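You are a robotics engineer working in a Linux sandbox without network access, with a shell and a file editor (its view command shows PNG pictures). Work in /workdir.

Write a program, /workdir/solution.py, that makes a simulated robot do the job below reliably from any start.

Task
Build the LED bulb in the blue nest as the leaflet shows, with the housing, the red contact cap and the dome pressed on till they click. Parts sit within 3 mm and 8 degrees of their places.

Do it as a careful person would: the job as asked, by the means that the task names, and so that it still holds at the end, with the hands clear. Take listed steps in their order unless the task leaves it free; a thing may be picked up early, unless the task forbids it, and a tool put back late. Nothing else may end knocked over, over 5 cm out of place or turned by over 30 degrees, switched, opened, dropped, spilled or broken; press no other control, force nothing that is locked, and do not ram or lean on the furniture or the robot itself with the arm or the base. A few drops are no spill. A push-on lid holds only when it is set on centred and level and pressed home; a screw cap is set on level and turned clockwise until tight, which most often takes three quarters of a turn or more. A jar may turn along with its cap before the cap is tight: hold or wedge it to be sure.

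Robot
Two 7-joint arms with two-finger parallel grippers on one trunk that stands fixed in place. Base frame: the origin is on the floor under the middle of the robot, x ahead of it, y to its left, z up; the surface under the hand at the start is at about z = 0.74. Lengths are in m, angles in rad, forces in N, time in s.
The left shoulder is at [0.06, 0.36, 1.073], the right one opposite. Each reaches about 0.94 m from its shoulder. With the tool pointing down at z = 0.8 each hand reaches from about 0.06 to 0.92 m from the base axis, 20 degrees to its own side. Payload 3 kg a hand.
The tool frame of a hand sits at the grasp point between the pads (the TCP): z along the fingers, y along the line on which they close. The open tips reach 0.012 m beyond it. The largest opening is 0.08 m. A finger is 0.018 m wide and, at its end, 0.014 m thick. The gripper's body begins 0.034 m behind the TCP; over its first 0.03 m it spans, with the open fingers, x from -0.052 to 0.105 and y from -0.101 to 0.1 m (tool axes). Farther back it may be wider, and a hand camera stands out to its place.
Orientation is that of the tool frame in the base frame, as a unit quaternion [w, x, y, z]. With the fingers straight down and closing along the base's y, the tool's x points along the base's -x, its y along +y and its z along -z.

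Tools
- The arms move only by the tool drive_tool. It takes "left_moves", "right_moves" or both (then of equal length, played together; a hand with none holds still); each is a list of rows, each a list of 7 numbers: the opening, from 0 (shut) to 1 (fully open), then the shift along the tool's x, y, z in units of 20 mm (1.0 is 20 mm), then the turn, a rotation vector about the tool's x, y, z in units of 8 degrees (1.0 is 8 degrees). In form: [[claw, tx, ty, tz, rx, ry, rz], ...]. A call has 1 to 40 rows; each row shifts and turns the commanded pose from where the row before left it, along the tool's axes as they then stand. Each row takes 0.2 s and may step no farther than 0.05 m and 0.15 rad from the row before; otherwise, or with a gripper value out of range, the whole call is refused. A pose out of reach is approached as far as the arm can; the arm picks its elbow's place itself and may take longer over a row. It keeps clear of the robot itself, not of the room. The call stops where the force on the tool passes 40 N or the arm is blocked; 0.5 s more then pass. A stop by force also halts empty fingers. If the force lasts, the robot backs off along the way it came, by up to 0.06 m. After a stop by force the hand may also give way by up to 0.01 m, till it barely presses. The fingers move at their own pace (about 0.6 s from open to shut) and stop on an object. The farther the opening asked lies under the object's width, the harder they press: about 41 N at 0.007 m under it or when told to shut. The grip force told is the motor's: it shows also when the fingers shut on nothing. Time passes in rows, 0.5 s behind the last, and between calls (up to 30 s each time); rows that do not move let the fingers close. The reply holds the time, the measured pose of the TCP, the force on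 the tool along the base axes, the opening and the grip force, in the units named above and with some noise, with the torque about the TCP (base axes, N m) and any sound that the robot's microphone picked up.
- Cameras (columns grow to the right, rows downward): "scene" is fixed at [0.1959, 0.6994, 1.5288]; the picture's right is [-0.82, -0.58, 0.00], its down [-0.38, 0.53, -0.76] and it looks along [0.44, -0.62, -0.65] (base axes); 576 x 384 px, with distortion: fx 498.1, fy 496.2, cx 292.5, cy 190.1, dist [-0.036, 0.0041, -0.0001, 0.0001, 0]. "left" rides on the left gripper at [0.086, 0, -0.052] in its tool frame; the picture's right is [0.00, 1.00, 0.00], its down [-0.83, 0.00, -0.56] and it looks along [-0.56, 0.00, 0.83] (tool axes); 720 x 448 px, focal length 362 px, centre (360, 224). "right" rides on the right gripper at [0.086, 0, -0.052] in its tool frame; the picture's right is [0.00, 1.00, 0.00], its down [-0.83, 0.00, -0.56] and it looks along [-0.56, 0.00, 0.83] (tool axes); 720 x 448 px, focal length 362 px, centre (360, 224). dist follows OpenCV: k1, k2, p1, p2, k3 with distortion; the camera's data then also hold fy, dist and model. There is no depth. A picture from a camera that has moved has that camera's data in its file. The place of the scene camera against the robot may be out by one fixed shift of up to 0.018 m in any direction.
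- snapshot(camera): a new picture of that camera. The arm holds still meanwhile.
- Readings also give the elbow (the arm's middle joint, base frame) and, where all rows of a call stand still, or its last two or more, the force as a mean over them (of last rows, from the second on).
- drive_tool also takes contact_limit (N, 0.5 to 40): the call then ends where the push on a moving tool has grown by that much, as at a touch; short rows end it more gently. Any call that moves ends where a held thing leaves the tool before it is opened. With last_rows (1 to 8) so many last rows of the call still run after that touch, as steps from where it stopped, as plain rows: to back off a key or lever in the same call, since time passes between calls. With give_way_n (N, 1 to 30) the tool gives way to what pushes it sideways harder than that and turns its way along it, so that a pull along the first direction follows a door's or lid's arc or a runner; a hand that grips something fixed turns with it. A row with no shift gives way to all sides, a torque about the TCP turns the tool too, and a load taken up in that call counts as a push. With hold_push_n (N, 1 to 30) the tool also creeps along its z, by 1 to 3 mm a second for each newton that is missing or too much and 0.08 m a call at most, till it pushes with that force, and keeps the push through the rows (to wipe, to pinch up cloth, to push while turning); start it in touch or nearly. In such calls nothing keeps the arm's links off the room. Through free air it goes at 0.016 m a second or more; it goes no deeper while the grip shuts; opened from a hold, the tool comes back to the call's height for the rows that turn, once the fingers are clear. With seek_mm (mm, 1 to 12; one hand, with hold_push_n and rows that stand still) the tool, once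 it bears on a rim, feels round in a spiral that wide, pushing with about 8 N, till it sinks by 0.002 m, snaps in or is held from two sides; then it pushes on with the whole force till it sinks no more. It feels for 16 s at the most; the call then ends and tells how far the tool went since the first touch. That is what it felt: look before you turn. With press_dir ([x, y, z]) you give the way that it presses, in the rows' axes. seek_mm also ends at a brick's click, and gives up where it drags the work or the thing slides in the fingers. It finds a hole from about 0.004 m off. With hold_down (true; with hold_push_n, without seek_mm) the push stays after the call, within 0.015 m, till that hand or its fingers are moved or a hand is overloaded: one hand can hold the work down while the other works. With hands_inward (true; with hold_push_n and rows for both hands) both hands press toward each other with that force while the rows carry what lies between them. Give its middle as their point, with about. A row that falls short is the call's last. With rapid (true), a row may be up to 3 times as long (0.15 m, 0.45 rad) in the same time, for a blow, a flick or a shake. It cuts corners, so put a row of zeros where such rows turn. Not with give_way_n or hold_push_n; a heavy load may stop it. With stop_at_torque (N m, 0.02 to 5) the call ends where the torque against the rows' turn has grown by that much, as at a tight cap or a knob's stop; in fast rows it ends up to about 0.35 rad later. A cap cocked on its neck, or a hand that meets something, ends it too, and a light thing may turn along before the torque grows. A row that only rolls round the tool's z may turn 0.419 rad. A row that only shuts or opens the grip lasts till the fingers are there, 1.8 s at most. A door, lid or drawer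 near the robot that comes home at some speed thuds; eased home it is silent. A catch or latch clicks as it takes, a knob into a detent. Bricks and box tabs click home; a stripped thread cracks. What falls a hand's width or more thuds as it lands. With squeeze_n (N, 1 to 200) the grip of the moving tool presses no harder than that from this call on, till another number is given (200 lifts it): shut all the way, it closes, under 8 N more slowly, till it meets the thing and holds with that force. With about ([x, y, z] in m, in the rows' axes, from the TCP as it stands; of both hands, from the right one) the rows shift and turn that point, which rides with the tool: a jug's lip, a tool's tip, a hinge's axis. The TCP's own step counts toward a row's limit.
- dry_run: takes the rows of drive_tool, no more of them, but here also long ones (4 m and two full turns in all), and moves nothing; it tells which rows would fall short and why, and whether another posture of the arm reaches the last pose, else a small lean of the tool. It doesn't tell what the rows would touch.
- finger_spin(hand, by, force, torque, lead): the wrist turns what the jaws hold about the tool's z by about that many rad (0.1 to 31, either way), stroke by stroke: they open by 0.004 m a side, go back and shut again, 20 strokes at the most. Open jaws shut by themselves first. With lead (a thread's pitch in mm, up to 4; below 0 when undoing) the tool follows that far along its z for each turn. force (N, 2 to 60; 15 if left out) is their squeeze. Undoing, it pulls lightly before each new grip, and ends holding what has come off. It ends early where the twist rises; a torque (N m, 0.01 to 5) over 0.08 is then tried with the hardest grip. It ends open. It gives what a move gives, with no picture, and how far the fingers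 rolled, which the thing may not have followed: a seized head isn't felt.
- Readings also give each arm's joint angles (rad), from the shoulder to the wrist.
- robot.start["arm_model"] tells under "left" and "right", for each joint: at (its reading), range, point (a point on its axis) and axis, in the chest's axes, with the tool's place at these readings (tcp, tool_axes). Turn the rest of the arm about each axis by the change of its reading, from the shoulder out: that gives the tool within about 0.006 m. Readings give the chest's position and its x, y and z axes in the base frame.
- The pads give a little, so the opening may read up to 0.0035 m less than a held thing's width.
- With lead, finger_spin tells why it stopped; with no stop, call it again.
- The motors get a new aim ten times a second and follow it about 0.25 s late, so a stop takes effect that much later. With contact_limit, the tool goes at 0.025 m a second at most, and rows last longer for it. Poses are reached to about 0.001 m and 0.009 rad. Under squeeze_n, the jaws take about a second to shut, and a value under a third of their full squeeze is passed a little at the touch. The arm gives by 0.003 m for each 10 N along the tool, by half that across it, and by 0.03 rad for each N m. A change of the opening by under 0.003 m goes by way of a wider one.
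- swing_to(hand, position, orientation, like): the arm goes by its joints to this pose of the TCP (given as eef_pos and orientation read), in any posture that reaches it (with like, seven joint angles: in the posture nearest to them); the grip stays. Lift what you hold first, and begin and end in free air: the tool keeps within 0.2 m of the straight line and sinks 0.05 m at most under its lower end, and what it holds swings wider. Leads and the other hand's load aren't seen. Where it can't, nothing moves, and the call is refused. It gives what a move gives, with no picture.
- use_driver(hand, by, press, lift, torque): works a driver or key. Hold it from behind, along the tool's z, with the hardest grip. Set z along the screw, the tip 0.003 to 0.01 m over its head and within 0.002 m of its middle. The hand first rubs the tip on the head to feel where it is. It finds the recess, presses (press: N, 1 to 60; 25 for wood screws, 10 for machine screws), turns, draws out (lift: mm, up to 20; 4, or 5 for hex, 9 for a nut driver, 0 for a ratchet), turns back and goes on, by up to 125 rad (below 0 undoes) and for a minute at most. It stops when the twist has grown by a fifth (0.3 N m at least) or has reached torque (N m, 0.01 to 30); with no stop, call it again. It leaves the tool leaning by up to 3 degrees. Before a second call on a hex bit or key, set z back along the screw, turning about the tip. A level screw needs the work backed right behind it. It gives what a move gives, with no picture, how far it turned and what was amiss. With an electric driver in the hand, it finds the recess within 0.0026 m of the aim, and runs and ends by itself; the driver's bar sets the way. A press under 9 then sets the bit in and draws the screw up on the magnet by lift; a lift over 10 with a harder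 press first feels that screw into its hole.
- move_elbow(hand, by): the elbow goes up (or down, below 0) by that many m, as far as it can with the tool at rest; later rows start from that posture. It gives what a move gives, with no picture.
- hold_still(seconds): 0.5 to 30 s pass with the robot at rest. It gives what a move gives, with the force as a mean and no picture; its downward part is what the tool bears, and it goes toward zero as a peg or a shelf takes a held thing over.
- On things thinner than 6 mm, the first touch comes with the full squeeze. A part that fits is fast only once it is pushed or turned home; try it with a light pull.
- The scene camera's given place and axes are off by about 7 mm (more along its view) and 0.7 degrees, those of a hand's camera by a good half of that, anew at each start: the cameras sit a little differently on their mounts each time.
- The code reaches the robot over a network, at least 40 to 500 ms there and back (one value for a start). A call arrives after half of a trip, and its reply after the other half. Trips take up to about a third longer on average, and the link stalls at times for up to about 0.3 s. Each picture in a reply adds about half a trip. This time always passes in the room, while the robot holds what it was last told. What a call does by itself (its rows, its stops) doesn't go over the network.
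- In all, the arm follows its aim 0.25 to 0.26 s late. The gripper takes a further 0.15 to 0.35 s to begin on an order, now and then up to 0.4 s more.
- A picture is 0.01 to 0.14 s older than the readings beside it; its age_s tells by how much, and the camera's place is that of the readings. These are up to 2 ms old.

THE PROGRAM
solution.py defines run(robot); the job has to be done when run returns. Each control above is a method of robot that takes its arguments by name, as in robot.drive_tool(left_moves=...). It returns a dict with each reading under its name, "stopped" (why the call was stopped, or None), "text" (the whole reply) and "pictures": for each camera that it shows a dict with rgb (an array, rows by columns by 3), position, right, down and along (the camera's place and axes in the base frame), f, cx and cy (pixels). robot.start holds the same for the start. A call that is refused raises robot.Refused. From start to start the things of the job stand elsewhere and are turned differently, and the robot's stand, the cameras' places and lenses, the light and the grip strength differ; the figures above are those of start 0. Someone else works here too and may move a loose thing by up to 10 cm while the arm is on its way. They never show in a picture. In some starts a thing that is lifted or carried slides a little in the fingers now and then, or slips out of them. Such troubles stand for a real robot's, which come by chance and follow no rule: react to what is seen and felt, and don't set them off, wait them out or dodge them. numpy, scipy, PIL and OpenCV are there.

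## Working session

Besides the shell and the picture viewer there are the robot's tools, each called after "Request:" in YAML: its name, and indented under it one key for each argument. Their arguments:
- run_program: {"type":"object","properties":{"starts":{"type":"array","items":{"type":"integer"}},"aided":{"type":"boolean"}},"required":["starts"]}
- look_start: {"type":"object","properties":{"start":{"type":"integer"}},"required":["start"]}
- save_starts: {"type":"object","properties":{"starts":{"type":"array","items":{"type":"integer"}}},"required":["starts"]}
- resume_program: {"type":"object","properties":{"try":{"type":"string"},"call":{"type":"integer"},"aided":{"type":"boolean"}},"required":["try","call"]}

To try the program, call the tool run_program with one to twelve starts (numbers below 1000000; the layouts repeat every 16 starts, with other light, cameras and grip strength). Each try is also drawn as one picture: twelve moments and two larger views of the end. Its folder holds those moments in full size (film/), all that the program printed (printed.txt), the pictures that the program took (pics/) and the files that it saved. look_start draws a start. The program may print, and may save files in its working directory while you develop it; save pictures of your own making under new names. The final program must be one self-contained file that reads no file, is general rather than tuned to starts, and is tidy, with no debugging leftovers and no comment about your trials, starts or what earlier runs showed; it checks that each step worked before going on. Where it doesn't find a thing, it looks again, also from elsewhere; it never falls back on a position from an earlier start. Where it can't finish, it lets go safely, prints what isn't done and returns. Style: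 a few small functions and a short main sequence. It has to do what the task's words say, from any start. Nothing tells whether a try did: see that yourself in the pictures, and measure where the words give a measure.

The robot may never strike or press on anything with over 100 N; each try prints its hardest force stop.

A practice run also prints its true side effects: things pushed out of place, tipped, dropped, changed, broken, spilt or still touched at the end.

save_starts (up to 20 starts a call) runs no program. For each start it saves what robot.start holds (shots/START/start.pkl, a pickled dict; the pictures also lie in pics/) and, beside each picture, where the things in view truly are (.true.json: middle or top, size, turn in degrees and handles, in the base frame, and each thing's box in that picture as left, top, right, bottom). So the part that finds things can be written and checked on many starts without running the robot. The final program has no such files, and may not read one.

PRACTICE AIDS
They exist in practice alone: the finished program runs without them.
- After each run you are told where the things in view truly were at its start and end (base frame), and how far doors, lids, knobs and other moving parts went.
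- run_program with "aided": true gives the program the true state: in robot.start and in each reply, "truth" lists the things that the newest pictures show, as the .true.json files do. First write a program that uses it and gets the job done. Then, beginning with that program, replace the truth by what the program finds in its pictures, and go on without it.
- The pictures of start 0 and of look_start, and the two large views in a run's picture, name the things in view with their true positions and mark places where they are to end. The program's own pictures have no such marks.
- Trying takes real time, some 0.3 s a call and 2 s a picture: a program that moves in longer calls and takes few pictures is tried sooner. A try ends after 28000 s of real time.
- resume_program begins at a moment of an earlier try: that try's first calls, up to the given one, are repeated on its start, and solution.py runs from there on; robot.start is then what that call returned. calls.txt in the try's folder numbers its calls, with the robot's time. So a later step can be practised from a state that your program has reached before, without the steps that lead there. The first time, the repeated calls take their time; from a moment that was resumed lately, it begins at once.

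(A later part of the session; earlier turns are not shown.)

```bash
cd /workdir && sed -n 1,300p src/c_bench.py
```

```text
# ----------------------------------------------------------------------------------------- bench

PIVOT = shift(z=0.027)


class Bench:
    """The two arms and what is known of the things on the table.

    loose and built hold the poses of the parts outside and inside the nest. The stack of built-in parts
    can lean about PIVOT; lean is its rotation vector, and disturbed tells that it needs a new look.
    """

    def __init__(self, robot):
        self.robot, self.arms = robot, (Arm(robot, "left"), Arm(robot, "right"))
        self.fixtures, self.offsets = np.zeros((0, 3)), cycle((0, 0.04, 0.02))
        self.loose, self.built, self.doubted, self.tried = {}, {}, [], []
        self.lean, self.disturbed = np.zeros(2), False

    def arm_near(self, pose):
        return self.arms[int(pose[1, 3] < 0)]

    def obstacles(self, without=None):
        poses = {**self.loose, **self.built}
        return np.vstack([self.fixtures, *(apply(poses[part], part.surface) for part in poses if part is not without)])

    def relief(self, without=None):
        """Cell by cell, the height of the highest thing within 15 mm."""
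        points, heights = self.obstacles(without), np.full((len(MAP_X), len(MAP_Y)), TABLE)
        np.maximum.at(heights, cells_under(points), points[:, 2])
        return cv2.dilate(heights, np.ones((11, 11)))

    def clear_height(self, arm, tools):
        """The height of the tool at which hand and load pass over everything in all these poses."""
        relief, points = self.relief(arm.load), hand_points(round(arm.opening, 3))
        if arm.load:
            points = np.vstack([points, apply(arm.held, arm.load.surface)])
        moved = [(apply(tool, points), tool[2, 3]) for tool in tools]
        return 0.015 + max((relief[cells_under(spots)] - spots[:, 2]).max() + z for spots, z in moved)

    def move(self, arm, goal):
        """Takes the tool up, across and down to goal."""
        height = self.clear_height(arm, arm.way(arm.aim, goal, 0.01, 0.08))
        up, over = (shift(z=max(0, height - pose[2, 3])) @ pose for pose in (arm.aim, goal))
        if not arm.follow((up, 0.012), (over, 0.03 if arm.load else 0.048), (goal, 0.012)):
            raise Trouble(f"the {arm.side} hand does not get through")

    def park(self, but=None):
        for arm in self.arms:
            if arm is not but and norm((arm.pose - arm.parking)[:3, 3]) > 0.01:
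                self.move(arm, arm.parking)
                arm.raise_elbow()

    def travel(self, arm, goal):
        self.park(but=arm)
        self.move(arm, goal)

    def look_at(self, arm, point, side, subject=None):
        """A close view of the point, from about that angle to the side of the arm's bearing."""
        others, tools = self.obstacles(subject) - point, []
        others = others[(others[:, 2] > 0) & (norm(others, axis=1) < 0.16)]
        for distance, share, pitch in grid((0.16, 0.2, 0.25, 0.3), (0, 0.5, 1, 1.5, 2), (-15, 0, 15, 25)):
            tool = viewing(point, arm.bearing(point) + side * share, pitch * DEG, distance)
            sight = (tool @ CAMERA_MOUNT)[:3, 2]
            hidden = subject and (norm(np.cross(others, sight), axis=1) < subject.radius).any()
            cost = 40 * distance + 2 * abs(share - 1) + abs(pitch) / 15 + (10 if hidden else 0)
            tools += [(cost, tool)] if arm.strain(tool) < 10 else []
        for _, tool in sorted(tools, key=lambda entry: entry[0]):
            if tool[2, 3] > self.clear_height(arm, [tool]):
                self.travel(arm, tool)
                return arm.look()
        raise Trouble(f"the {arm.side} hand finds no place to look from")

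    def survey_views(self, offset):
        """Pictures of the whole table by both hands."""
        views = []
        for arm in self.arms:
            for x, y in SURVEY:
                self.travel(arm, viewing((x - offset, (y + offset) * arm.sign, 1.10), 0, -20 * DEG, 0))
                views.append(arm.look())
        return views

    def calibrate(self, views, offset):
        """Finds the nest and calibrates both cameras on it, from different sides and in different parts of the picture."""
        self.fixtures = bulky_points(views, covered_cells(views)[1])
        nest, found = find_nest(views), {}
        for arm in self.arms[::-1]:
            own = [view for view in views if view.arm is arm]
            for yaw, pitch, ahead, aside in CLOSE_UPS:
                heading = turn(z=arm.bearing(nest[:3, 3]) + yaw * DEG * arm.sign)
                tool = nest @ heading @ shift(ahead, aside * arm.sign, 0.105 + offset) @ turn(y=-pitch * DEG) @ DOWN
                tool[2, 3] = max(tool[2, 3], self.clear_height(arm, [tool]))
                while arm.strain(tool) > 10:
                    tool = shift(*(arm.shoulder - tool[:3, 3]) * [0.02, 0.02, 0]) @ tool
                self.travel(arm, tool)
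                own.append(arm.look())
            found[arm] = calibrate(arm, own, nest)
        self.built[NEST] = shift(*found[self.arm_near(nest)][:2, 3], TABLE)

    def survey(self):
        """Maps the table and looks for all parts that are not yet built in; each time from slightly different places."""
        offset = next(self.offsets)
        views = self.survey_views(offset)
        if NEST not in self.built:
            self.calibrate(views, offset)
        nest, (covered, bulky) = self.built[NEST], covered_cells(views)
        heights = block_heights(views, nest, covered)
        self.fixtures = np.vstack([bulky_points(views, bulky), np.c_[CELLS, TABLE + heights][heights > 0]])
        parts = [part for part in STEPS if part not in self.built]
        self.loose = find_parts(views, likely_places(parts, covered, heights, nest), self.loose, self.doubted)

    def stack_frame(self, lean):
        return self.built[NEST] @ PIVOT @ turn(*lean) @ inv(PIVOT)

    def note_lean(self, views, least=0.0):
        """Measures the stack's lean by its dome or housing; notes it if it has changed by that much."""
        def pose(lean):
            return self.stack_frame(lean) @ shift(z=part.seat)

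        def fit(lean):
            return fit_edges(part, views, lambda lean, view: inv(view.camera) @ pose(lean), lean, (0.3, 0.3),
                             np.array([1.5, 1, 0.7, 0.5]) * MM, stack)

        stack, part = tuple(self.built), DOME if DOME in self.built else HOUSING
        if part in stack:
            leans = grid(*[np.arange(-12, 13, 1.5) * DEG] * 2)
            votes = [sum(view.votes(part, pose(lean), np.zeros((1, 3)), stack)[0] for view in views) for lean in leans]
            lean = max(map(fit, (self.lean, *leans[np.argsort(votes)[-4:]])),
                       key=lambda lean: merit(part, pose(lean), views, stack))
            if norm(lean - self.lean) >= least:
                change = self.stack_frame(lean) @ inv(self.stack_frame(self.lean))
                self.built.update({other: change @ self.built[other] for other in stack[1:]})
                self.lean = lean


# ---------------------------------------------------------------------------------------- grasps

Hold = namedtuple("Hold", "cost skew held width")
Grasp = namedtuple("Grasp", "cost arm tool width gap over_nest")
SHORT = 3 * MM


def holds(part):
    """Ways to hold the part across its axis; skew is the hand's lean from the axis, held the part's pose in the hand."""
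    for rank, (height, depth, width) in enumerate(part.holds):
        for skew in np.r_[-90:91:10, 150:211:10] * DEG:
            tool = shift(z=height) @ turn(y=skew) @ DOWN @ shift(z=depth - 0.012)
            if clearance(tool, part.surface, hand_boxes(width + 2 * MM)) > 0:
                yield Hold(2 * rank + abs(skew - np.pi * (skew > 2)) / (5 * DEG), skew, inv(tool), width)


def room(tool, points, width, gap):
    """The sideways room for fingers that open from that width by that gap a side; -1 if the hand meets the table."""
    if apply(tool, hand_points(width + 2 * gap))[:, 2].min() < TABLE + 0.8 * MM:
        return -1
    return clearance(tool, points[norm(points - tool[:3, 3], axis=1) < 0.2], hand_boxes(width + 2 * gap, width))


def plan_seating(bench, arm, part, held, width, slack=0.0):
    """The easiest pose of the tool for seating the part, if there is one; a part without a click may sink the last bit."""
    home, points = bench.built[NEST] @ shift(z=part.seat + slack + (0 if part.clicks else SHORT)), bench.obstacles(part)
    tools = [home @ turn(z=arm.bearing(home[:3, 3]) + yaw * DEG) @ inv(held) for yaw in range(-120, 121, 30)]
    return next((tool for tool in sorted(tools, key=arm.strain)
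                 if tool[2, 2] < -0.4 and arm.strain(tool) < np.inf and room(tool, points, width, 0.004) > 2 * MM), None)


def plan_standing(part, held, width):
    """The most upright pose, at height 0, in which the hand can put the part down; one held by its foot stays inverted."""
    skew = np.arctan2(held[0, 2], -held[2, 2])
    for lean in np.linspace(np.clip(skew, -1.1, 1.1) * (abs(skew) < 2), 0, 13):
        pose = turn(y=lean - skew)
        foot, hand = (apply(pose, points)[:, 2].min()
                      for points in (part.surface, apply(inv(held), hand_points(width + 0.016))))
        if hand > foot - 4 * MM:
            break
    return shift(z=-min(foot, hand)) @ pose


def grasps(bench, part, pose, points):
    """The grasps that keep clear of the points.

    over_nest is None where the part has to be set down or handed over, and gripped anew, before it can go in.
    """
    frame, found = standing(pose[:3, 3], pose[:3, 2]), []
    for hold, arm in product(holds(part), bench.arms):
        tools = [frame @ turn(z=spin * DEG) @ inv(hold.held) for spin in range(0, 360, 15)]
        rooms = [(room(tool, points, hold.width, gap), gap, tool) for tool in tools
                 if tool[2, 2] < -0.6 and arm.strain(tool) < 20 for gap in (0.008, 0.003)]
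        rooms = [entry for entry in rooms if entry[0] > 1.5 * MM]
        over_nest = plan_seating(bench, arm, part, hold.held, hold.width) if rooms else None
        if over_nest is not None:
            cost = hold.cost + arm.strain(over_nest)
        elif hold.skew < 2:
            cost = 50 + hold.cost / 10 + tilt(plan_standing(part, hold.held, hold.width)) / (5 * DEG)
        else:
            cost = 55 + hold.cost
        found += [Grasp(cost + arm.strain(tool) + (0.014 - space - gap) / MM + 5 * abs(tool[2, 1]),
                        arm, tool, hold.width, gap, over_nest) for space, gap, tool in rooms]
    return found


def hemmed_in(bench, part):
    """Whether the bulb, as it grows, will take the good grasps on this part away."""
    nest, pose, points = bench.built[NEST], bench.loose[part], bench.obstacles(part)
    if norm((pose - nest)[:2, 3]) > 0.2:
        return False
    bulb = [apply(nest @ shift(z=other.seat), other.surface) for other in STEPS[:STEPS.index(part)]]
    now, later = (min((grasp.cost for grasp in grasps(bench, part, pose, cloud)), default=np.inf)
                  for cloud in (points, np.vstack([points, *bulb])))
    return later > now + 8


def plan_grasp(bench, part, pose):
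    """The best grasp that the arm can carry out; one like an earlier try counts as worse."""
    def cost(grasp):
        return grasp.cost + 4 * sum(earlier.arm is grasp.arm and abs(earlier.tool - grasp.tool).max() < 0.2
                                    and norm((earlier.tool - grasp.tool)[:3, 3]) < 0.01 for earlier in bench.tried)

    for grasp in sorted(grasps(bench, part, pose, bench.obstacles(part)), key=cost)[:40]:
        bench.park(but=grasp.arm)
        onward = [] if grasp.over_nest is None else [shift(z=0.04) @ grasp.over_nest, grasp.over_nest]
        if grasp.arm.reaches(grasp.tool @ shift(z=-0.05), grasp.tool, shift(z=0.08) @ grasp.tool, *onward):
            bench.tried.append(grasp)
            return grasp
    raise Trouble(f"there is no way to grip the {part.name}")


# ------------------------------------------------------------------------------ handling a part

def settled(part, pose, views):
    """The pose, put right if the part seems to stand flat on the mat, a block or a peg."""
    level = TABLE + min((0, 0.008, 0.010, 0.015, 0.019), key=lambda level: abs(TABLE + level + 0.7 * MM - pose[2, 3]))
    if tilt(pose) < 8 * DEG and abs(pose[2, 3] - level) < 4 * MM:
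        flat = refine(part, shift(*apply(pose, part.middle) - part.middle), views, spread=(0.02, 0.02, 0.02, 1e-5, 1e-5))
        if match(part, flat, views) > match(part, pose, views) - 0.08:
            return shift(*flat[:2, 3], level)
    return pose


def confirm(bench, part, seen, views):
    """Makes sure that the part's pose in seen fits the pictures, and better than any other part's in that place."""
    if part not in winners([(likeness(other, pose, views), other, pose) for other, pose in seen.items()], 0.55):
        bench.doubted.append((part, bench.loose[part]))
        raise Trouble(f"the {part.name} is not where it was seen")


def examine(bench, part):
    """Takes a close look at a loose part, from two sides unless it plainly stands upright, and notes its pose."""
    pose = bench.loose[part]
    arm, middle = bench.arm_near(pose), apply(pose, part.middle)
    views = [bench.look_at(arm, middle, 40 * DEG * arm.sign, part)]
    seen = {part: refine(part, pose, views)}
    if tilt(seen[part]) > 6 * DEG or match(part, seen[part], views) < 0.77:
        views.append(bench.look_at(arm, middle, -40 * DEG * arm.sign, part))
        near, level = np.arange(-0.012, 0.013, 0.002), max(TABLE, apply(pose, part.surface)[:, 2].min() - MM)
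        spots, axes = grid(near, near, [0]) + [*middle[:2], level], directions(18 * DEG)
        seen[part] = max(refine(part, pose, views), search(part, views, spots, np.vstack([axes, part.lying])),
                         key=lambda pose: merit(part, pose, views))
        if 0.55 < match(part, seen[part], views) < 0.75:
            seen.update({other: search(other, views, spots, axes) for other in set(STEPS) - {part, *bench.built}})
    confirm(bench, part, seen, views)
    bench.loose[part] = settled(part, seen[part], views)


def squared(part, held):
    """The pose in the hand that the pads bring the part to: midway between them and parallel to them."""
    x, _, z = apply(held, part.middle)
    return shift(x, 0, z) @ turn(y=np.arctan2(held[0, 2], held[2, 2])) @ shift(*-part.middle)


def grip(arm, part, pose, tool, width, gap):
    """Feels its way in to the tool pose and shuts the fingers on the part."""
    arm.follow((tool @ shift(z=-0.006), 0.004), contact_limit=4)
    arm.follow((tool, 0.002), contact_limit=4)
    if norm((arm.pose - tool)[:3, 3]) > 2.5 * MM:
        arm.follow((arm.aim @ shift(z=-sunk(part, inv(tool) @ pose)), 0.005))
        raise Trouble(f"the fingers do not get round the {part.name}")
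    arm.set_opening(0)
    arm.load, arm.held, arm.width = part, squared(part, inv(arm.pose) @ pose), width
    if not -0.004 < arm.opening - width < 0.002:
        arm.let_go(gap)
        raise Trouble(f"the {part.name} is not properly between the fingers")


def approach(bench, part, pose):
    """Plans a grasp and brings the open hand to where it begins; returns the grasp."""
    grasp = plan_grasp(bench, part, pose)
    grasp.arm.claw = (grasp.width + 2 * grasp.gap) / 0.08
    bench.travel(grasp.arm, grasp.tool @ shift(z=-max(0.03, sunk(part, inv(grasp.tool) @ pose) + 0.012)))
    return grasp


def pick(bench, part):
    """Takes a loose part after a last look, by way of the other hand if it is upside down; returns the arm with it."""
    examine(bench, part)
    pose = bench.loose[part]
    _, arm, tool, width, gap, _ = approach(bench, part, pose)
    views = [arm.look()]
    seen = refine(part, pose, views, spread=(0.02, 0.02, 0.02, 0.003, 0.003))
```

```bash
cd /workdir && sed -n 300,560p src/c_bench.py; cat dev/log.py dev/e8.py dev/show.sh build.sh
```

```text
    seen = refine(part, pose, views, spread=(0.02, 0.02, 0.02, 0.003, 0.003))
    confirm(bench, part, {part: seen}, views)
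    correction = shift(*apply(seen - pose, part.middle)[:2])
    grip(arm, part, correction @ pose, correction @ tool, width, gap)
    del bench.loose[part]
    return hand_over(bench, arm) if arm.held[2, 2] > 0.7 else arm


def hand_over(bench, giver):
    """Passes a load that is held by its foot to the other hand, which faces the first; returns that hand."""
    part, (taker,) = giver.load, set(bench.arms) - {giver}
    meeting = standing((0.5, 0, 1.0), (0, -giver.sign, 0))
    bench.travel(giver, min((meeting @ turn(z=spin * DEG) @ inv(giver.held) for spin in (45, 135, 225, 315)),
                            key=giver.strain))
    check_hold(giver, [giver.look()])
    pose, fingers = giver.pose @ giver.held, apply(giver.pose, hand_points(giver.width))
    ways = [(hold, pose @ turn(z=spin * DEG) @ inv(hold.held)) for hold in holds(part) for spin in (90, -90)]
    hold, tool = min(ways, key=lambda way: way[0].cost + taker.strain(way[1])
                     + 100 * (room(way[1], fingers, way[0].width, 0.008) < MM))
    taker.claw = (hold.width + 0.016) / 0.08
    bench.move(taker, tool @ shift(z=-sunk(part, hold.held) - 0.03))
    grip(taker, part, pose, tool, hold.width, 0.008)
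    giver.let_go(0.006)
    return taker


def check_hold(arm, views):
    """Notes where the views show the load to sit in the fingers."""
    part = arm.load
    poses = [refine(part, arm.pose @ arm.held, views, spread=(0.005, 0.001, 0.005, 0.002, 0.2))]
    if match(part, poses[0], views) < 0.7:
        near, grip = np.arange(-0.012, 0.0121, 0.001), shift(z=part.holds[0, 0])
        slides = grid(near, [0], near) @ arm.pose[:3, :3].T
        for pitch in np.arange(-30, 31, 6) * DEG:
            pose = arm.pose @ arm.held @ grip @ turn(y=pitch) @ inv(grip)
            pose = shift(*slides[views[0].votes(part, pose, slides, ()).argmax()]) @ pose
            poses.append(refine(part, pose, views, spread=(0.005, 0.001, 0.005, 0.002, 0.2), restarts=0))
    pose = max(poses, key=lambda pose: merit(part, pose, views) + 10 * (pose is poses[0]))
    if match(part, pose, views) > 0.5:
        arm.held = squared(part, inv(arm.pose) @ pose)


def set_down(bench, arm):
    """Stands the load on a free spot of the mat, as upright as the hand can."""
    part, points = arm.load, bench.obstacles(arm.load)
    free = cv2.distanceTransform(np.uint8(bench.relief(part) <= TABLE), cv2.DIST_L2, 3).ravel() * CELL
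    free *= (CELLS[:, 0] > 0.42) & (norm(CELLS - bench.built[NEST][:2, 3], axis=1) > 0.15)
    spot = shift(*CELLS[np.argmax(np.minimum(free, 0.07) - 0.15 * norm(CELLS - [0.5, 0], axis=1))], TABLE + MM)
    tools = [spot @ turn(z=yaw * DEG) @ plan_standing(part, arm.held, arm.width) @ inv(arm.held)
             for yaw in range(0, 360, 30)]
    tools.sort(key=lambda tool: (room(tool, points, arm.width, 0.008) < 2 * MM, arm.strain(tool)))
    bench.park(but=arm)
    tool = next((tool for tool in tools if arm.reaches(shift(z=0.08) @ tool, tool)), tools[0])
    bench.move(arm, shift(z=0.012) @ tool)
    arm.follow((shift(z=-2 * MM) @ tool, MM), contact_limit=3)
    bench.loose[part] = arm.pose @ arm.held
    arm.let_go(0.008)


def on_axis(bench, part, height):
    """The point of a built-in part's axis at that height over the table."""
    foot, axis = bench.built[part][:3, 3], bench.built[part][:3, 2]
    return foot + axis * (TABLE + height - foot[2]) / axis[2]


def press_home(arm, goal, depth):
    """Feels its way down to the goal, moving aside where it is pushed aside; tells whether the load is home."""
    part = arm.load
    for force in (6, 6, 8, 12, 16, 20):
        arm.follow((shift(z=-force / 2 * MM) @ goal, MM), contact_limit=force)
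        arm.rest()
        gap, push = (arm.pose - goal)[2, 3], arm.force * [1, 1, 0]
        if arm.clicked and part.clicks or gap < min(depth / 2, SHORT + 1.5 * MM) and (force == 20 or not part.clicks):
            return True
        if gap > depth / 2 and force > (8 if norm(push) > 0.8 else 6):
            break
        if norm(push) > 0.8:
            aside = shift(*push / norm(push) * 0.7 * MM)
            goal = aside @ goal
            arm.follow((aside @ arm.aim, MM))
    return False


def insert(bench, arm):
    """Enters the load at the top of the stack, brings it home and lets go.

    A second try follows a new look at the hold and the stack's lean, a third feels round for the opening.
    """
    def holding(other, height, rise=0.0):
        tool = plan_seating(bench, arm, part, arm.held, arm.width, slack=1.5 * MM)
        if tool is None:
            raise Trouble(f"the {part.name} needs a better grip")
        return shift(*on_axis(bench, other, height) + UP * rise - (tool @ arm.held)[:3, 3]) @ tool

    part, mouth = arm.load, (arm.load.goes_on, arm.load.mouth)
    above = max(other.seat + other.height for other in bench.built) + 0.008 - part.mouth
    bench.travel(arm, holding(*mouth, above))
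    for attempt in range(3):
        views = [arm.look()]
        check_hold(arm, views)
        if attempt:
            bench.note_lean(views, least=2 * DEG)
        if norm(bench.lean) > 4.5 * DEG:
            raise Trouble("the bulb leans in the nest")
        bench.disturbed, arm.clicked = True, False
        arm.steer(holding(*mouth, 2.5 * MM))
        arm.follow((holding(*mouth, -2 * MM), MM), contact_limit=3 if attempt == 2 else 6)
        if attempt == 2:
            arm.seek()
        is_home = press_home(arm, holding(part.lines_up_with, part.seat), part.mouth - part.seat)
        if is_home and (arm.clicked or not part.clicks or attempt):
            arm.let_go(0.004)
            return
        arm.follow((shift(z=(holding(*mouth, above) - arm.pose)[2, 3]) @ arm.aim, 0.004))
    raise Trouble(f"the {part.name} does not go in")


def look_at_stack(bench, part):
    """Views of the part's place in the nest from two sides; notes the stack's lean."""
    nest = bench.built[NEST]
    arm = next((arm for arm in bench.arms if norm((arm.pose - nest)[:2, 3]) < 0.1), bench.arm_near(nest))
    views = [bench.look_at(arm, apply(nest, UP * (part.seat + part.height)), side * DEG) for side in (-40, 40)]
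    bench.note_lean(views)
    bench.disturbed = False
    return views


def find_on_stack(bench, part, views):
    """The part's pose in or just over its place in the stack; None if the views are better explained without it."""
    def borne_out(poses):
        return sum(merit(other, pose, views, tuple(poses)) for other, pose in poses.items())

    stack, frame, near = tuple(bench.built), bench.stack_frame(bench.lean), np.arange(-0.004, 0.005, 0.002)
    middles = apply(frame, grid(near, near, np.arange(part.seat, part.mouth + 0.003, 0.002)) + part.middle)
    pose = search(part, views, middles - apply(resting(part, frame[:3, 2]), part.middle), [frame[:3, 2]], stack)
    if match(part, pose, views, stack) > 0.5 and borne_out({**bench.built, part: pose}) > borne_out(bench.built):
        return pose
    return None


def is_seated(part, offset, clicked, pressed):
    """Whether a part with this pose relative to its place sits there; without its click, only if pressed fully home."""
    *aside, high = apply(offset, part.middle) - part.middle
    aligned = norm(aside) < 3 * MM and tilt(offset) < 7 * DEG
    if part.clicks:
        return clicked or pressed and aligned and high < 1.2 * MM
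    return aligned and high < 2.7 * MM


def check_stack(bench, part, pressed):
    """Looks at the nest and notes whether the part sits in its place there, lies loose on top or is missing."""
    views, base = look_at_stack(bench, part), part.goes_on
    pose, place = find_on_stack(bench, part, views), bench.stack_frame(bench.lean) @ shift(z=part.seat)
    if pose is None:
        if base not in (NEST, HOUSING):
            bench.built[base] = refine(base, bench.built[base], views, tuple(bench.built),
                                       spread=(0.002, 0.002, 0.0005, 0.05, 0.05))
    elif is_seated(part, inv(place) @ pose, any(arm.clicked for arm in bench.arms), pressed):
        bench.loose.pop(part, None)
        bench.built[part] = place if part in (HOUSING, DOME) else shift(z=(place - pose)[2, 3]) @ pose
        bench.note_lean(views)
        for arm in bench.arms:
            arm.clicked = False
    else:
        bench.loose[part] = pose


def straighten(bench, limit):
    """Takes the stack by its dome or housing and brings it upright, if it leans by more than the limit."""
    part = DOME if DOME in bench.built else HOUSING
    if bench.disturbed:
        look_at_stack(bench, part)
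    if norm(bench.lean) > limit:
        _, arm, tool, width, gap, _ = approach(bench, part, bench.built[part])
        bench.disturbed = True
        grip(arm, part, bench.built[part], tool, width, gap)
        arm.steer(bench.built[NEST] @ inv(bench.stack_frame(bench.lean)) @ tool)
        arm.let_go(0.002)
        look_at_stack(bench, part)
    if norm(bench.lean) > limit:
        raise Trouble("the bulb leans in the nest")


# -------------------------------------------------------------------------------------- the job

def empty_hands(bench):
    for arm in bench.arms:
        if arm.load:
            set_down(bench, arm)


def find(bench, part):
    """Looks over the table for the part, unless its place is known."""
    if part not in bench.loose:
        bench.survey()
    if part not in bench.loose:
        raise Trouble(f"the {part.name} is not in sight")


def make_way(bench, part):
    """Moves the part to a free spot if the bulb would get in the way of picking it."""
    find(bench, part)
    if hemmed_in(bench, part):
        set_down(bench, pick(bench, part))


def build_in(bench, part):
    """Picks the part, seats it and checks it; after a setback the nest is looked at first."""
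    if bench.disturbed or part not in bench.loose:
        check_stack(bench, part, pressed=False)
    if part not in bench.built:
        persist(bench, straighten, 2.5 * DEG, attempts=2)
        find(bench, part)
        insert(bench, pick(bench, part))
        check_stack(bench, part, pressed=True)
    if part not in bench.built:
        raise Trouble(f"the {part.name} does not sit in its place")


def persist(bench, action, *arguments, attempts):
    """Repeats the action till it works, with empty hands and a new look for its part; tells whether it did."""
    for _ in range(attempts):
        try:
            empty_hands(bench)
            action(bench, *arguments)
            return True
        except (Trouble, bench.robot.Refused) as trouble:
            print(f"Setback: {trouble}.")
            bench.loose = {part: pose for part, pose in bench.loose.items() if part not in arguments}
    return False


def build(bench):
    """Does the job as far as it goes; tells how it ended."""
    if not persist(bench, Bench.survey, attempts=4):
        return "Not done: the nest was not found, so no part is built in."
    for part in STEPS:
        persist(bench, make_way, part, attempts=2)
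    for done, part in enumerate(STEPS):
        if not persist(bench, build_in, part, attempts=10):
            return f"Not done: {', '.join(part.name for part in STEPS[done:])} not built in."
    if not persist(bench, straighten, 1.5 * DEG, attempts=4):
        return "Not done: the bulb is built, but it leans in the nest."
    return "The bulb is built."


def run(robot):
    bench = Bench(robot)
    outcome = build(bench)
    persist(bench, Bench.park, attempts=3)
    print(outcome)


# ---- development log
import pickle, time, traceback
np.set_printoptions(precision=1, suppress=True, linewidth=200)
VIEWS, STATES, LINES, STACK, TRUTH, COUNT = [], [], [], [], {}, [0, 0.0]
TRUE_NAME = {SHELL: 'screw shell', HOUSING: 'lamp housing', DRIVER: 'driver', SINK: 'heat sink', BOARD: 'diode board', CAP: 'contact cap', DOME: 'opal dome'}
BENCH = []
def say(*a):
    LINES.append(f'{COUNT[0]:4d} {COUNT[1]:6.1f} ' + ' ' * len(STACK) + ' '.join(str(x) for x in a))
def off_truth(part, pose):
    t = TRUTH.get(TRUE_NAME.get(part))
    s = f'{part.name} at {apply(pose, part.middle) * 1e3} tilt {tilt(pose) / DEG:.1f}'
    return s + (f' ERR {(apply(pose, part.middle) - t["centre"]) * 1e3} true tilt {t["tilt"]} age {COUNT[0] - t["call"]}' if t else '')
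class Spy:
    def __init__(s, robot): s.r, s.start, s.Refused = robot, robot.start, robot.Refused
    def __getattr__(s, name):
        def call(**k):
            if name == 'drive_tool' and 'HOOK' in globals(): k = HOOK(k) or k
            reply = getattr(s.r, name)(**k)
            COUNT[0] += 1; COUNT[1] = reply.get('clock', COUNT[1])
            if name == 'snapshot':
                for t in reply.get('truth') or []: TRUTH[t['name']] = dict(t, call=COUNT[0])
                s.last = reply
            elif name == 'dry_run':
                if 'every row' not in reply['text']: say('.dry', reply['text'][:200].replace('\n', ' '))
            elif name == 'hold_still':
                if 'press_home' in STACK or 'heard' in reply['text']: say('.rest', np.array(reply['left_force']), np.array(reply['right_force']), *[l for l in reply['text'].splitlines() if l.startswith('heard')])
            else:
                side = 'left' if 'left_moves' in k or k.get('hand') == 'left' else 'right'
                rows = k.get(side + '_moves', [])
                heard = [l for l in reply['text'].splitlines() if l.startswith('heard')]
                if name == 'move_elbow': heard = [np.round(reply[side + '_joint angles'], 2).tolist()]
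                if 'seek_mm' in k: heard += [l for l in reply['text'].splitlines() if not l.startswith(('left', 'right', 'chest', 'clock', 'heard', 'stopped'))]; k = dict(k, press_dir=0)
                say('.' + name[:5], side[0], len(rows), {a: b for a, b in k.items() if 'moves' not in a} or '', np.array(reply[side + '_eef_pos']) * 1e3,
                    'F', np.array(reply[side + '_force']), 'w', round(reply[side + '_grip_width'] * 1e3, 1), (reply['stopped'] or '').replace('the force on the tool changed by as much as was asked; the commanded pose now lies on the row\'s line, as far along as the tool got', 'TOUCH'), *heard)
            return reply
        return call
def dev_look(self):
    self.rest()
    reply = self.robot.snapshot(camera=self.side)
    pic = dict(reply['pictures'][self.side]); view = View(self, pic)
    pic['rgb'] = cv2.imencode('.png', pic['rgb'])[1]
    VIEWS.append(dict(tag='/'.join(STACK), call=COUNT[0], side=self.side, pose=self.pose, opening=self.opening, mount=self.mount, pic=pic, truth=reply.get('truth'),
                      load=self.load and self.load.name, held=self.held))
    say('.view', len(VIEWS) - 1)
    return view
Arm.look = dev_look
def state():
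    b = BENCH[0]
    return dict(call=COUNT[0], fixtures=b.fixtures.astype(np.float32), loose={p.name: q for p, q in b.loose.items()}, built={p.name: q for p, q in b.built.items()},
                arms=[dict(mount=a.mount, aim=a.aim, claw=a.claw, load=a.load and a.load.name, held=a.held, width=a.width) for a in b.arms])
def traced(name, after=None, owner=None):
    inner = getattr(owner, name) if owner else globals()[name]
    def outer(*a, **k):
        if isinstance(a[0], Bench): BENCH[:] = [a[0]]
        parts = [x.name for x in a if isinstance(x, Part)]
        if name in ('build_in', 'survey'): STATES.append(state())
        say(name, *parts); STACK.append(name + ''.join(':' + p for p in parts)); t = time.process_time()
        try:
            r = inner(*a, **k)
            if after: after(r, *a)
            if time.process_time() - t > 5: say(f'cpu {time.process_time() - t:.0f}')
            return r
        except Trouble as e:
            if not getattr(e, 'told', 0): say('TROUBLE', e)
            e.told = 1
            raise
        finally: STACK.pop()
    setattr(owner, name, outer) if owner else globals().__setitem__(name, outer)
def tell_grasp(g, b, part, q):
    h = inv(g.tool) @ q
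    say(f'cost {g.cost:.1f} {g.arm.side} yaw {np.arctan2(-g.tool[0,1],g.tool[1,1])/DEG:.0f} skew {np.arctan2(h[0,2],-h[2,2])/DEG:.0f} roll {g.tool[2,1]/DEG:.0f} gap {g.gap*1e3:.0f} tips {apply(inv(h),[0,0,.012])[2]*1e3:.1f} direct {g.over_nest is not None}')
def tell_held(arm):
    say('held', arm.held[:3, 3] * 1e3, 'axis', arm.held[:2, 2] / DEG, off_truth(arm.load, arm.pose @ arm.held))
def tell_stack(r, b, *a):
    for p, q in b.built.items(): say('built', off_truth(p, q))
traced('survey', lambda r, b, *a: [say(off_truth(p, q)) for p, q in b.loose.items()], Bench)
traced('calibrate', lambda r, b, *a: say('nest', b.built[NEST][:3, 3] * 1e3, *[(inv(CAMERA_MOUNT) @ a.mount)[:3, 3] * 1e3 for a in b.arms]), Bench)
plain_confirm = confirm
def confirm(b, part, seen, views):
    q = seen[part]
    say(off_truth(part, q), 'match', [round(float(likeness(part, q, [v])), 2) for v in views], *[f'RIVAL {p.name} {likeness(p, r, views):.2f}' for p, r in seen.items() if p is not part]); plain_confirm(b, part, seen, views)
plain_seated = is_seated
def is_seated(part, offset, clicked, pressed):
    r = plain_seated(part, offset, clicked, pressed)
    say('seated', part.name, bool(r), (apply(offset, part.middle) - part.middle) * 1e3, f'tilt {tilt(offset) / DEG:.1f} clicked {clicked}'); return r
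plain_lean = Bench.note_lean
def note_lean(b, views, least=0):
    plain_lean(b, views, least)
    if HOUSING in b.built: say('lean', np.array([b.lean[1], -b.lean[0]]) / DEG, 'tt', TRUTH['lamp housing']['tilt'])
Bench.note_lean = note_lean
traced('plan_grasp', tell_grasp)
traced('hemmed_in', lambda r, *a: LINES.pop() if not r else say('YES'))
traced('pick', lambda arm, *a: tell_held(arm))
traced('check_hold', lambda r, arm, v: tell_held(arm))
traced('check_stack', tell_stack)
for name in ('examine', 'set_down', 'insert', 'build_in', 'press_home', 'hand_over'): traced(name)
traced('straighten', lambda r, *a: LINES[-1].endswith('straighten') and LINES.pop())
plain_run = run
def run(robot):
    try: (globals().get('dev_run') or plain_run)(Spy(robot))
    except Exception:
        say(traceback.format_exc()); print(traceback.format_exc()[-700:])
    finally:
        open('log.txt', 'w').write('\n'.join(LINES) + '\n')
        pickle.dump(VIEWS, open('views.pkl', 'wb')); pickle.dump(STATES, open('states.pkl', 'wb'))
def invert(bench, part):
    giver = pick(bench, part)
    (taker,) = set(bench.arms) - {giver}
    meeting = standing((0.5, 0, 1.0), (0, giver.sign, 0))
    bench.travel(giver, min((meeting @ turn(z=spin * DEG) @ inv(giver.held) for spin in (45, 135, 225, 315)), key=giver.strain))
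    check_hold(giver, [giver.look()])
    pose, fingers = giver.pose @ giver.held, apply(giver.pose, hand_points(giver.width))
    ways = [(hold, pose @ turn(z=spin * DEG) @ inv(hold.held)) for hold in holds(part) if abs(hold.skew - np.pi) < .01 for spin in (90, -90)]
    hold, tool = min(ways, key=lambda way: (way[0].cost if part not in (SHELL, CAP) else -way[0].cost) + taker.strain(way[1]))
    taker.claw = (hold.width + 0.016) / 0.08
    bench.move(taker, tool @ shift(z=-sunk(part, hold.held) - 0.03))
    taker.look()
    grip(taker, part, pose, tool, hold.width, 0.008)
    giver.let_go(0.006)
    check_hold(taker, [taker.look()])
    set_down(bench, taker)
RNG, DROPPED = [], set()
def HOOK(k):
    """drops the load somewhere on its way to the nest"""
    if not STACK or STACK[-1] != 'insert' or 'contact_limit' in k: return
    key = 'left_moves' if 'left_moves' in k else 'right_moves'; arm = BENCH[0].arms[key[0] == 'r']
    rows = k[key]
    if not arm.load or arm.load in DROPPED or len(rows) < 4: return
    DROPPED.add(arm.load)
    if RNG[0].random() > P_DROP: return
    n = int(RNG[0].integers(2, len(rows) + 1)); wide = min(1, (arm.width + 0.012) / 0.08)
    rows = rows[:n] + [[wide, *r[1:]] for r in (rows + [[0] * 7] * 4)[n:n + 3]] + [[wide] + [0] * 6] * 2 + [[0, 0, 0, -2, 0, 0, 0]] * 1 + [[0] * 7] * 4
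    say('DROP', arm.load.name, 'row', n, 'of', len(k[key]))
    return {key: rows[:40]}
P_DROP = 0.6
def dev_run(robot):
    RNG.append(np.random.default_rng(int(robot.start['pictures']['left']['rgb'].astype(np.int64).sum())))
    if RNG[0].random() < .5:
        bench = Bench(robot); bench.survey()
        persist(bench, invert, CAP, attempts=1); persist(bench, Bench.park, attempts=2)
        robot.start = robot.hold_still(seconds=2); say('DROP inverted the cap')
    plain_run(robot)
#!/bin/bash
# show.sh run from to [all]
f=runs/$1/log.txt
awk -v a=${2:-0} -v b=${3:-9999} '$1>=a && $1<=b' $f | if [ -n "$4" ]; then cat; else grep -v '\.view\|\.drive.* w [0-9.]* $\|cpu \| built \|confirmed [a-z ]*$\|check_hold$\|plan_grasp\|hemmed_in\|  pick \|examine'; fi | sed -E 's/^ *([0-9]+) +[0-9.]+ +/\1 /; s/ +/ /g; s/\[ /[/g; s/ \]/]/g; s/.contact_limit.: //; s/ \((left|right) hand\)://; s/true tilt/tt/; s/\.drive/./' | cut -c1-190
#!/bin/bash
cd /workdir
if [ "$1" = final ]; then cat src/[a-z]_*.py > solution.py; else cat src/[a-z]_*.py dev/log.py $@ > solution.py; fi
python -c "import solution" && wc -l solution.py
```

```bash
cd /workdir && dev/show.sh 025_start224 290 420 all | head -150; cat dev/off.py; cat dev/t26.py
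```

```text
290 cost 0.5 left yaw -4 skew 0 roll -5 gap 8 tips 29.0 direct True
291 . l 12 [648.4 155.9 841.9] F [-0.2 0.2 0.5] w 68.9 
292 . l 7 {4} [645.1 152. 817.5] F [0.3 0.1 0.9] w 68.9 
293 . l 3 {4} [645.1 153. 811.8] F [-0.5 0. -1.] w 68.9 
294 . l 1 [645. 153. 812.] F [0. -0.1 0.8] w 51.7 
295 . l 2 {5} [640.6 149.5 812.] F [0.9 -1.6 -0.5] w 51.7 
296 . l 1 {5} [640.3 149.7 812.] F [1.1 -1.9 0.7] w 51.7 
297 . l 1 [639.6 150.1 811.9] F [-0.4 0.1 0.1] w 56.8 
298 . l 5 [640. 150.4 835.9] F [-0.4 0.3 -0.2] w 56.8 
299 . l 11 [637.2 153.4 900.3] F [0. -0.1 0.4] w 56.8 
301 .view 69
302 . l 12 [635.8 148.6 900.1] F [0. 0.4 0.] w 56.8 
304 .view 70
304 lean [-0.4 0.3] tt 0
304 cpu 6
304 pick heat sink
304 examine heat sink
305 . l 12 [469.9 439.5 1051.7] F [-0.4 -0.6 0.2] w 56.8 
306 .move_ l 0 {'hand': 'left', 'by': 0.1} [470.1 439.4 1051.7] F [0. 0. -1.1] w 56.8 [-0.44, -0.42, 0.19, 2.58, 0.29, 0.92, -1.22]
307 . r 11 [603.9 -115.3 828.7] F [0.7 -0.1 0.5] w 16.8 
309 .view 71
310 . r 12 [607. -118.5 832.5] F [0.1 -0.6 0.2] w 16.8 
312 .view 72
312 heat sink at [608.4 -116.3 754.6] tilt 14.4 ERR [0.4 -0.3 1.6] tt 15 age 0 match [0.94, 0.9]
312 cpu 7
312 plan_grasp heat sink
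313 . r 11 [470.5 -439.1 1050.3] F [0.3 0.8 0.4] w 16.8 
314 .move_ r 0 {'hand': 'right', 'by': 0.1} [470.2 -439.5 1050.7] F [-0.1 -0.1 0.4] w 16.8 [-0.49, -0.43, 0.25, 2.58, 0.32, 0.92, -1.24]
315 cost 2.7 left yaw -6 skew 0 roll 0 gap 8 tips 4.0 direct True
316 . l 15 [599.5 -114. 789.1] F [0.1 -0.6 0.9] w 59.7 
318 .view 73
318 heat sink at [608.6 -116.5 752.8] tilt 14.4 ERR [0.6 -0.5 -0.2] tt 15 age 0 match [0.89]
319 . l 6 {4} [606.1 -116.1 766.9] F [0.3 -0.2 -0.6] w 59.7 
320 . l 3 {4} [607.5 -115.6 760.9] F [0.6 -0.2 0.3] w 59.7 
321 . l 1 [607.7 -115.6 760.9] F [0.2 -0.4 0.8] w 42.8 
321 held [0.6 0. 14.8] axis [0. 0.] heat sink at [608.7 -115.7 754.6] tilt 14.4 ERR [0.7 0.3 1.6] tt 15 age 3
321 cpu 12
321 insert
321 DROP heat sink row 7 of 20
322 . l 17 [598.5 -116. 911.3] F [-0.2 -0.2 -0.1] w 0.2 heard: thud
322 TROUBLE the heat sink has slipped out of the fingers
322 build_in heat sink
322 check_stack heat sink
323 . l 11 [636.9 153.8 908.6] F [1. 0. -0.1] w 0.2 
325 .view 74
326 . l 12 [636.1 150.1 910.4] F [0.4 -0.4 -0.6] w 0.2 
328 .view 75
328 lean [-0.5 0.2] tt 0
328 seated heat sink True [-0.9 1.4 -5.7] tilt 4.7 clicked False
328 lean [-0.5 0.2] tt 0
328 built nest at [640.1 149.9 755.8] tilt 0.0
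328 built screw shell at [639.9 149.4 767.3] tilt 0.6 ERR [-0.1 -0.6 0.3] tt 0 age 0
328 built housing at [639.8 150. 795.4] tilt 0.6 ERR [-0.2 0. 0.4] tt 0 age 0
328 built driver at [639.1 150.4 807.3] tilt 1.4 ERR [-0.9 0.4 0.3] tt 0 age 0
328 built heat sink at [638.7 151.5 821.8] tilt 5.3 ERR [79.7 264.5 73.8] tt 180 age 0
328 cpu 6
328 cpu 6
328 build_in diode board
328 pick diode board
328 examine diode board
329 . l 12 [468.7 440.2 1050.3] F [0.4 -0.3 0.2] w 0.2 
330 .move_ l 0 {'hand': 'left', 'by': 0.1} [468.6 440.3 1050.5] F [0. -0.2 -0.2] w 0.2 [-0.42, -0.43, 0.17, 2.58, 0.28, 0.91, -1.21]
331 . r 12 [655.6 -62.5 839.8] F [0.6 -0.1 -0.1] w 16.8 
333 .view 76
333 diode board at [660.9 -62.6 760.4] tilt 0.2 ERR [-0.1 0.4 1.4] tt 0 age 0 match [0.84]
333 plan_grasp diode board
334 . r 12 [466.2 -440.8 1051.7] F [-0.1 -0.3 0.3] w 16.8 
335 .move_ r 0 {'hand': 'right', 'by': 0.1} [466.6 -440.3 1051.8] F [-0.8 -0.6 0.2] w 16.8 [-0.54, -0.44, 0.28, 2.58, 0.34, 0.93, -1.26]
336 cost 1.3 left yaw -30 skew -0 roll 0 gap 8 tips 3.0 direct True
337 . l 18 [661.2 -62.4 800.] F [0.1 0.3 0.6] w 36.1 
339 .view 77
339 diode board at [660.4 -62.3 759.2] tilt 0.0 ERR [-0.6 0.7 0.2] tt 0 age 0 match [0.9]
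340 . l 6 {4} [661.9 -61.7 775.6] F [-0.1 -0.6 0.3] w 36.1 
341 . l 3 {4} [661.5 -62.3 769.7] F [0. 0. 0.2] w 36.1 
342 . l 1 [661.5 -62.3 769.9] F [-0.1 -0.1 0.3] w 18.4 
342 held [1. 0. 14.6] axis [-0.1 0.] diode board at [660.7 -61.8 759.7] tilt 0.1 ERR [-0.3 1.2 0.7] tt 0 age 3
342 insert
342 DROP diode board row 7 of 18
343 . l 17 [657.3 -36.1 910.8] F [0.1 0.6 0.6] w 0.0 
343 TROUBLE the diode board has slipped out of the fingers
343 build_in diode board
343 check_stack diode board
344 . l 6 [640.7 154. 916.4] F [0.3 -0.3 0.5] w 0.0 
346 .view 78
347 . l 13 [637.3 148.9 916.1] F [0. -1. 0.5] w 0.0 
349 .view 79
349 lean [-0.5 0.3] tt 0
349 seated diode board False [-3.4 1.3 -5.6] tilt 10.4 clicked False
349 built nest at [640.1 149.9 755.8] tilt 0.0
349 built screw shell at [639.9 149.4 767.3] tilt 0.6 ERR [-0.1 -0.6 0.3] tt 0 age 0
349 built housing at [639.8 150.1 795.4] tilt 0.6 ERR [-0.2 0.1 0.4] tt 0 age 0
349 built driver at [639.1 150.5 807.3] tilt 1.3 ERR [-0.9 0.5 0.3] tt 0 age 0
349 built heat sink at [638.7 151.6 821.8] tilt 5.3 ERR [79.7 264.6 73.8] tt 180 age 0
349 pick diode board
349 examine diode board
350 . l 3 [632.6 150.2 906.4] F [-0.3 -0.6 0.3] w 0.0 
352 .view 80
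353 . l 12 [635.2 154.7 906.] F [0.5 1.1 -0.4] w 0.0 
355 .view 81
355 diode board at [636.1 151.3 825.4] tilt 9.2 ERR [-6.9 196.3 67.4] tt 17 age 0 match [0.43, 0.46]
355 TROUBLE the diode board is not where it was seen
355 build_in diode board
355 check_stack diode board
356 . l 3 [638.2 152.4 916.1] F [-0.7 0.2 0.2] w 0.0 
358 .view 82
359 . l 12 [637.4 147.9 916.5] F [-0.5 0.1 -0.5] w 0.0 
361 .view 83
361 lean [-0.2 0.2] tt 0
361 built nest at [640.1 149.9 755.8] tilt 0.0
361 built screw shell at [639.9 149.4 767.3] tilt 0.3 ERR [-0.1 -0.6 0.3] tt 0 age 0
361 built housing at [639.9 150. 795.4] tilt 0.3 ERR [-0.1 0. 0.4] tt 0 age 0
361 built driver at [639.3 150.4 807.3] tilt 1.1 ERR [-0.7 0.4 0.3] tt 0 age 0
361 built heat sink at [637.2 153. 821.4] tilt 3.6 ERR [78.2 266. 73.4] tt 180 age 0
361 survey
362 . l 9 [481.2 401.8 1020.3] F [-0.3 -0.1 0.2] w 0.0 
364 .view 84
365 . l 7 [703.7 421.9 1022.4] F [-0.2 0.2 0.3] w 0.0 
367 .view 85
368 . l 7 [684.9 187.3 1021.1] F [-1. 0.5 0.4] w 0.0 
370 .view 86
371 . l 7 [482.8 159. 1021.4] F [-0.5 0.6 0.2] w 0.0 
373 .view 87
374 . l 12 [470.3 440.6 1050.2] F [-0.4 0.3 0.2] w 0.0 
375 .move_ l 0 {'hand': 'left', 'by': 0.1} [470.3 440.4 1050.1] F [-0.7 0.4 0.8] w 0.0 [-0.17, -0.42, -0.07, 2.58, 0.15, 0.89, -1.11]
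376 . r 12 [485.7 -398.9 1021.5] F [-0.4 0.5 -0.6] w 16.8 
378 .view 88
379 . r 7 [703.9 -424.3 1019.4] F [-0.8 0.6 -0.9] w 16.8 
381 .view 89
382 . r 7 [685.8 -188.4 1024.2] F [-0.3 0.3 -0.2] w 16.8 
384 .view 90
385 . r 7 [482.3 -158.4 1018.7] F [0.2 -0.1 0.3] w 16.8 
387 .view 91
387 dome at [477.7 -243.6 761.6] tilt 3.3 ERR [-0.3 0.4 0.6] tt 0 age 0
387 diode board at [643. -44.6 758.5] tilt 16.6 ERR [0. 0.4 0.5] tt 17 age 0
387 contact cap at [581.8 75.4 745.9] tilt 2.0 ERR [-0.2 0.4 0.9] tt 0 age 0
387 cpu 18
387 pick diode board
387 examine diode board
388 . r 8 [636.6 -40.2 840.7] F [0.3 0.6 -1.] w 16.8 
390 .view 92
391 . r 12 [643.1 -49. 839.] F [0.1 0. 0.1] w 16.8 
393 .view 93
393 diode board at [643.3 -44.9 759.4] tilt 17.0 ERR [0.3 0.1 1.4] tt 17 age 0 match [0.93, 0.87]
393 cpu 6
393 plan_grasp diode board
394 . r 12 [469.9 -443.8 1046.5] F [-0.7 0.3 -0.3] w 16.8 
395 .move_ r 0 {'hand': 'right', 'by': 0.1} [469.2 -444.5 1046.6] F [-0.5 -0.4 -0.2] w 16.8 [-0.62, -0.44, 0.35, 2.58, 0.38, 0.92, -1.3]
396 cost 0.9 left yaw -48 skew 0 roll 0 gap 8 tips 3.0 direct True
397 . l 17 [636.8 -36.8 800.] F [0.3 -0.5 0.3] w 35.9 
399 .view 94
"""offline helpers"""
import pickle,glob,sys,time,types,json
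src=''.join(open(f).read() for f in sorted(glob.glob('/workdir/src/[a-z]_*.py')))
exec(compile(src,'src','exec'),globals())
np.set_printoptions(precision=2, suppress=True, linewidth=200)
class FakeArm:
    def __init__(s,side): s.side=side; s.sign=1 if side=='left' else -1; s.mount=CAMERA_MOUNT
def load(f,calibrated=False):
    arms={s:FakeArm(s) for s in ('left','right')}; V=[]
    for l in pickle.load(open(f,'rb')):
        if isinstance(l,tuple):
            P=np.eye(4); P[:3,:3]=l[4]; P[:3,3]=l[3]; l=dict(tag=l[0],side=l[2],pose=P,opening=.08,pic=l[5],truth=None,mount=CAMERA_MOUNT)
        if l['pic']['rgb'].ndim<3: l['pic']['rgb']=cv2.imdecode(l['pic']['rgb'],1)
        A=arms[l['side']]; A.pose=l.get('after',l['pose']); A.opening=l['opening']
        v=View(A,l['pic']); v.tag=l['tag']; v.truth=l['truth']; v.rgb=l['pic']['rgb']; v.log=l; V.append(v)
        if calibrated: A.mount=l['mount']
    return arms,V
def overlay(v,part,pose,stack=(),size=300,half=None):
    pts,px,n=v.outline(part,inv(v.camera)@pose,stack)
    c=v.pixels(apply(pose,UP*part.height/2)); half=half or max(20,1.35*max(part.radius,part.height/2)*v.focal/norm(pose[:3,3]-v.camera[:3,3]))
    z=size/2/half; M=np.array([[-z,0,size/2+z*c[0]],[0,-z,size/2+z*c[1]]])
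    t=cv2.warpAffine(v.rgb[:,:,::-1].copy(),M,(size,size),flags=cv2.INTER_CUBIC)
    if len(px):
        o,w=v.nearest_edges(px,n,1.5); s=w*np.exp(-(o/1.2)**4)
        for p,k in zip(px@M[:,:2].T+M[:,2],s): cv2.circle(t,(int(p[0]*16),int(p[1]*16)),14,(255,0,255) if k>.5 else (0,0,255),-1,cv2.LINE_AA,4)
    return t
def sheet(tiles,cols,f='tmp/a.png'):
    tiles=list(tiles); tiles+= [tiles[0]*0]*(-len(tiles)%cols)
    cv2.imwrite(f,np.vstack([np.hstack(tiles[i:i+cols]) for i in range(0,len(tiles),cols)]))
DEBUG=True
NAMES={'screw shell':SHELL,'lamp housing':HOUSING,'driver':DRIVER,'heat sink':SINK,'diode board':BOARD,'contact cap':CAP,'opal dome':DOME}
exec(open('/workdir/dev/off.py').read())
import collections
R=collections.defaultdict(list); Z=collections.defaultdict(list); byname={p.name:p for p in STEPS}
for run in sys.argv[1:]:
    arms,V=load(f'runs/{run}/views.pkl',True)
    S=pickle.load(open(f'runs/{run}/states.pkl','rb')); nest=S[-1]['built']['nest']; i=0
    while i<len(V):
        v=V[i]; i+=1
        if v.tag.endswith('insert/check_hold'): views=[v]; part=byname[v.log['load']]; kind='hold'
        elif 'check_stack' in v.tag: views=[v,V[i]]; i+=1; part=byname[v.tag.split(':')[-1]]; kind='stack'
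        else: continue
        k=STEPS.index(part); b=Bench.__new__(Bench); b.lean=np.zeros(2)
        b.built={NEST:nest,**{p:nest@shift(z=p.seat) for p in STEPS[:k]}}
        def rec(kind):
            if HOUSING not in b.built: return
            T={t['name']:t for w in views for t in w.truth}
            top=max((t for n,t in T.items() if n in NAMES and NAMES[n] in b.built and NAMES[n] is not SHELL and NAMES[n] is not CAP),key=lambda t:t['centre'][2])
            true=(np.array(top['centre'])-nest[:3,3])[:2]/(top['centre'][2]-TABLE-.027)/DEG; est=np.array([b.lean[1],-b.lean[0]])/DEG
            R[kind,part.name].append(norm(est-true))
            if norm(est-true)>1.8: print(run,v.log['call'],kind,part.name,'est',est.round(1),'true',true.round(1),flush=True)
        b.note_lean(views); rec(kind)
        if kind=='stack':
            q=find_on_stack(b,part,views); place=b.stack_frame(b.lean)@shift(z=part.seat)
            if q is None: print(run,v.log['call'],part.name,'not there')
            else:
                o=inv(place)@q; e=(apply(o,part.middle)-part.middle)*1e3; Z[part.name].append((norm(e[:2]),e[2],tilt(o)/DEG))
                if not is_seated(part,o,False,True): print(run,v.log['call'],part.name,'strict no',e,round(tilt(o)/DEG,1))
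                if part in (HOUSING,DOME): b.built[part]=place; b.note_lean(views); rec('with')
        for w in views: w.__dict__.pop('evidence',None)
for k,r in sorted(R.items()): print(k,len(r),'err med/max',np.median(r).round(1),np.max(r).round(1))
for k,r in Z.items(): print(k,len(r),'xy,z,tilt med',np.median(r,0),'max',np.max(r,0))
```

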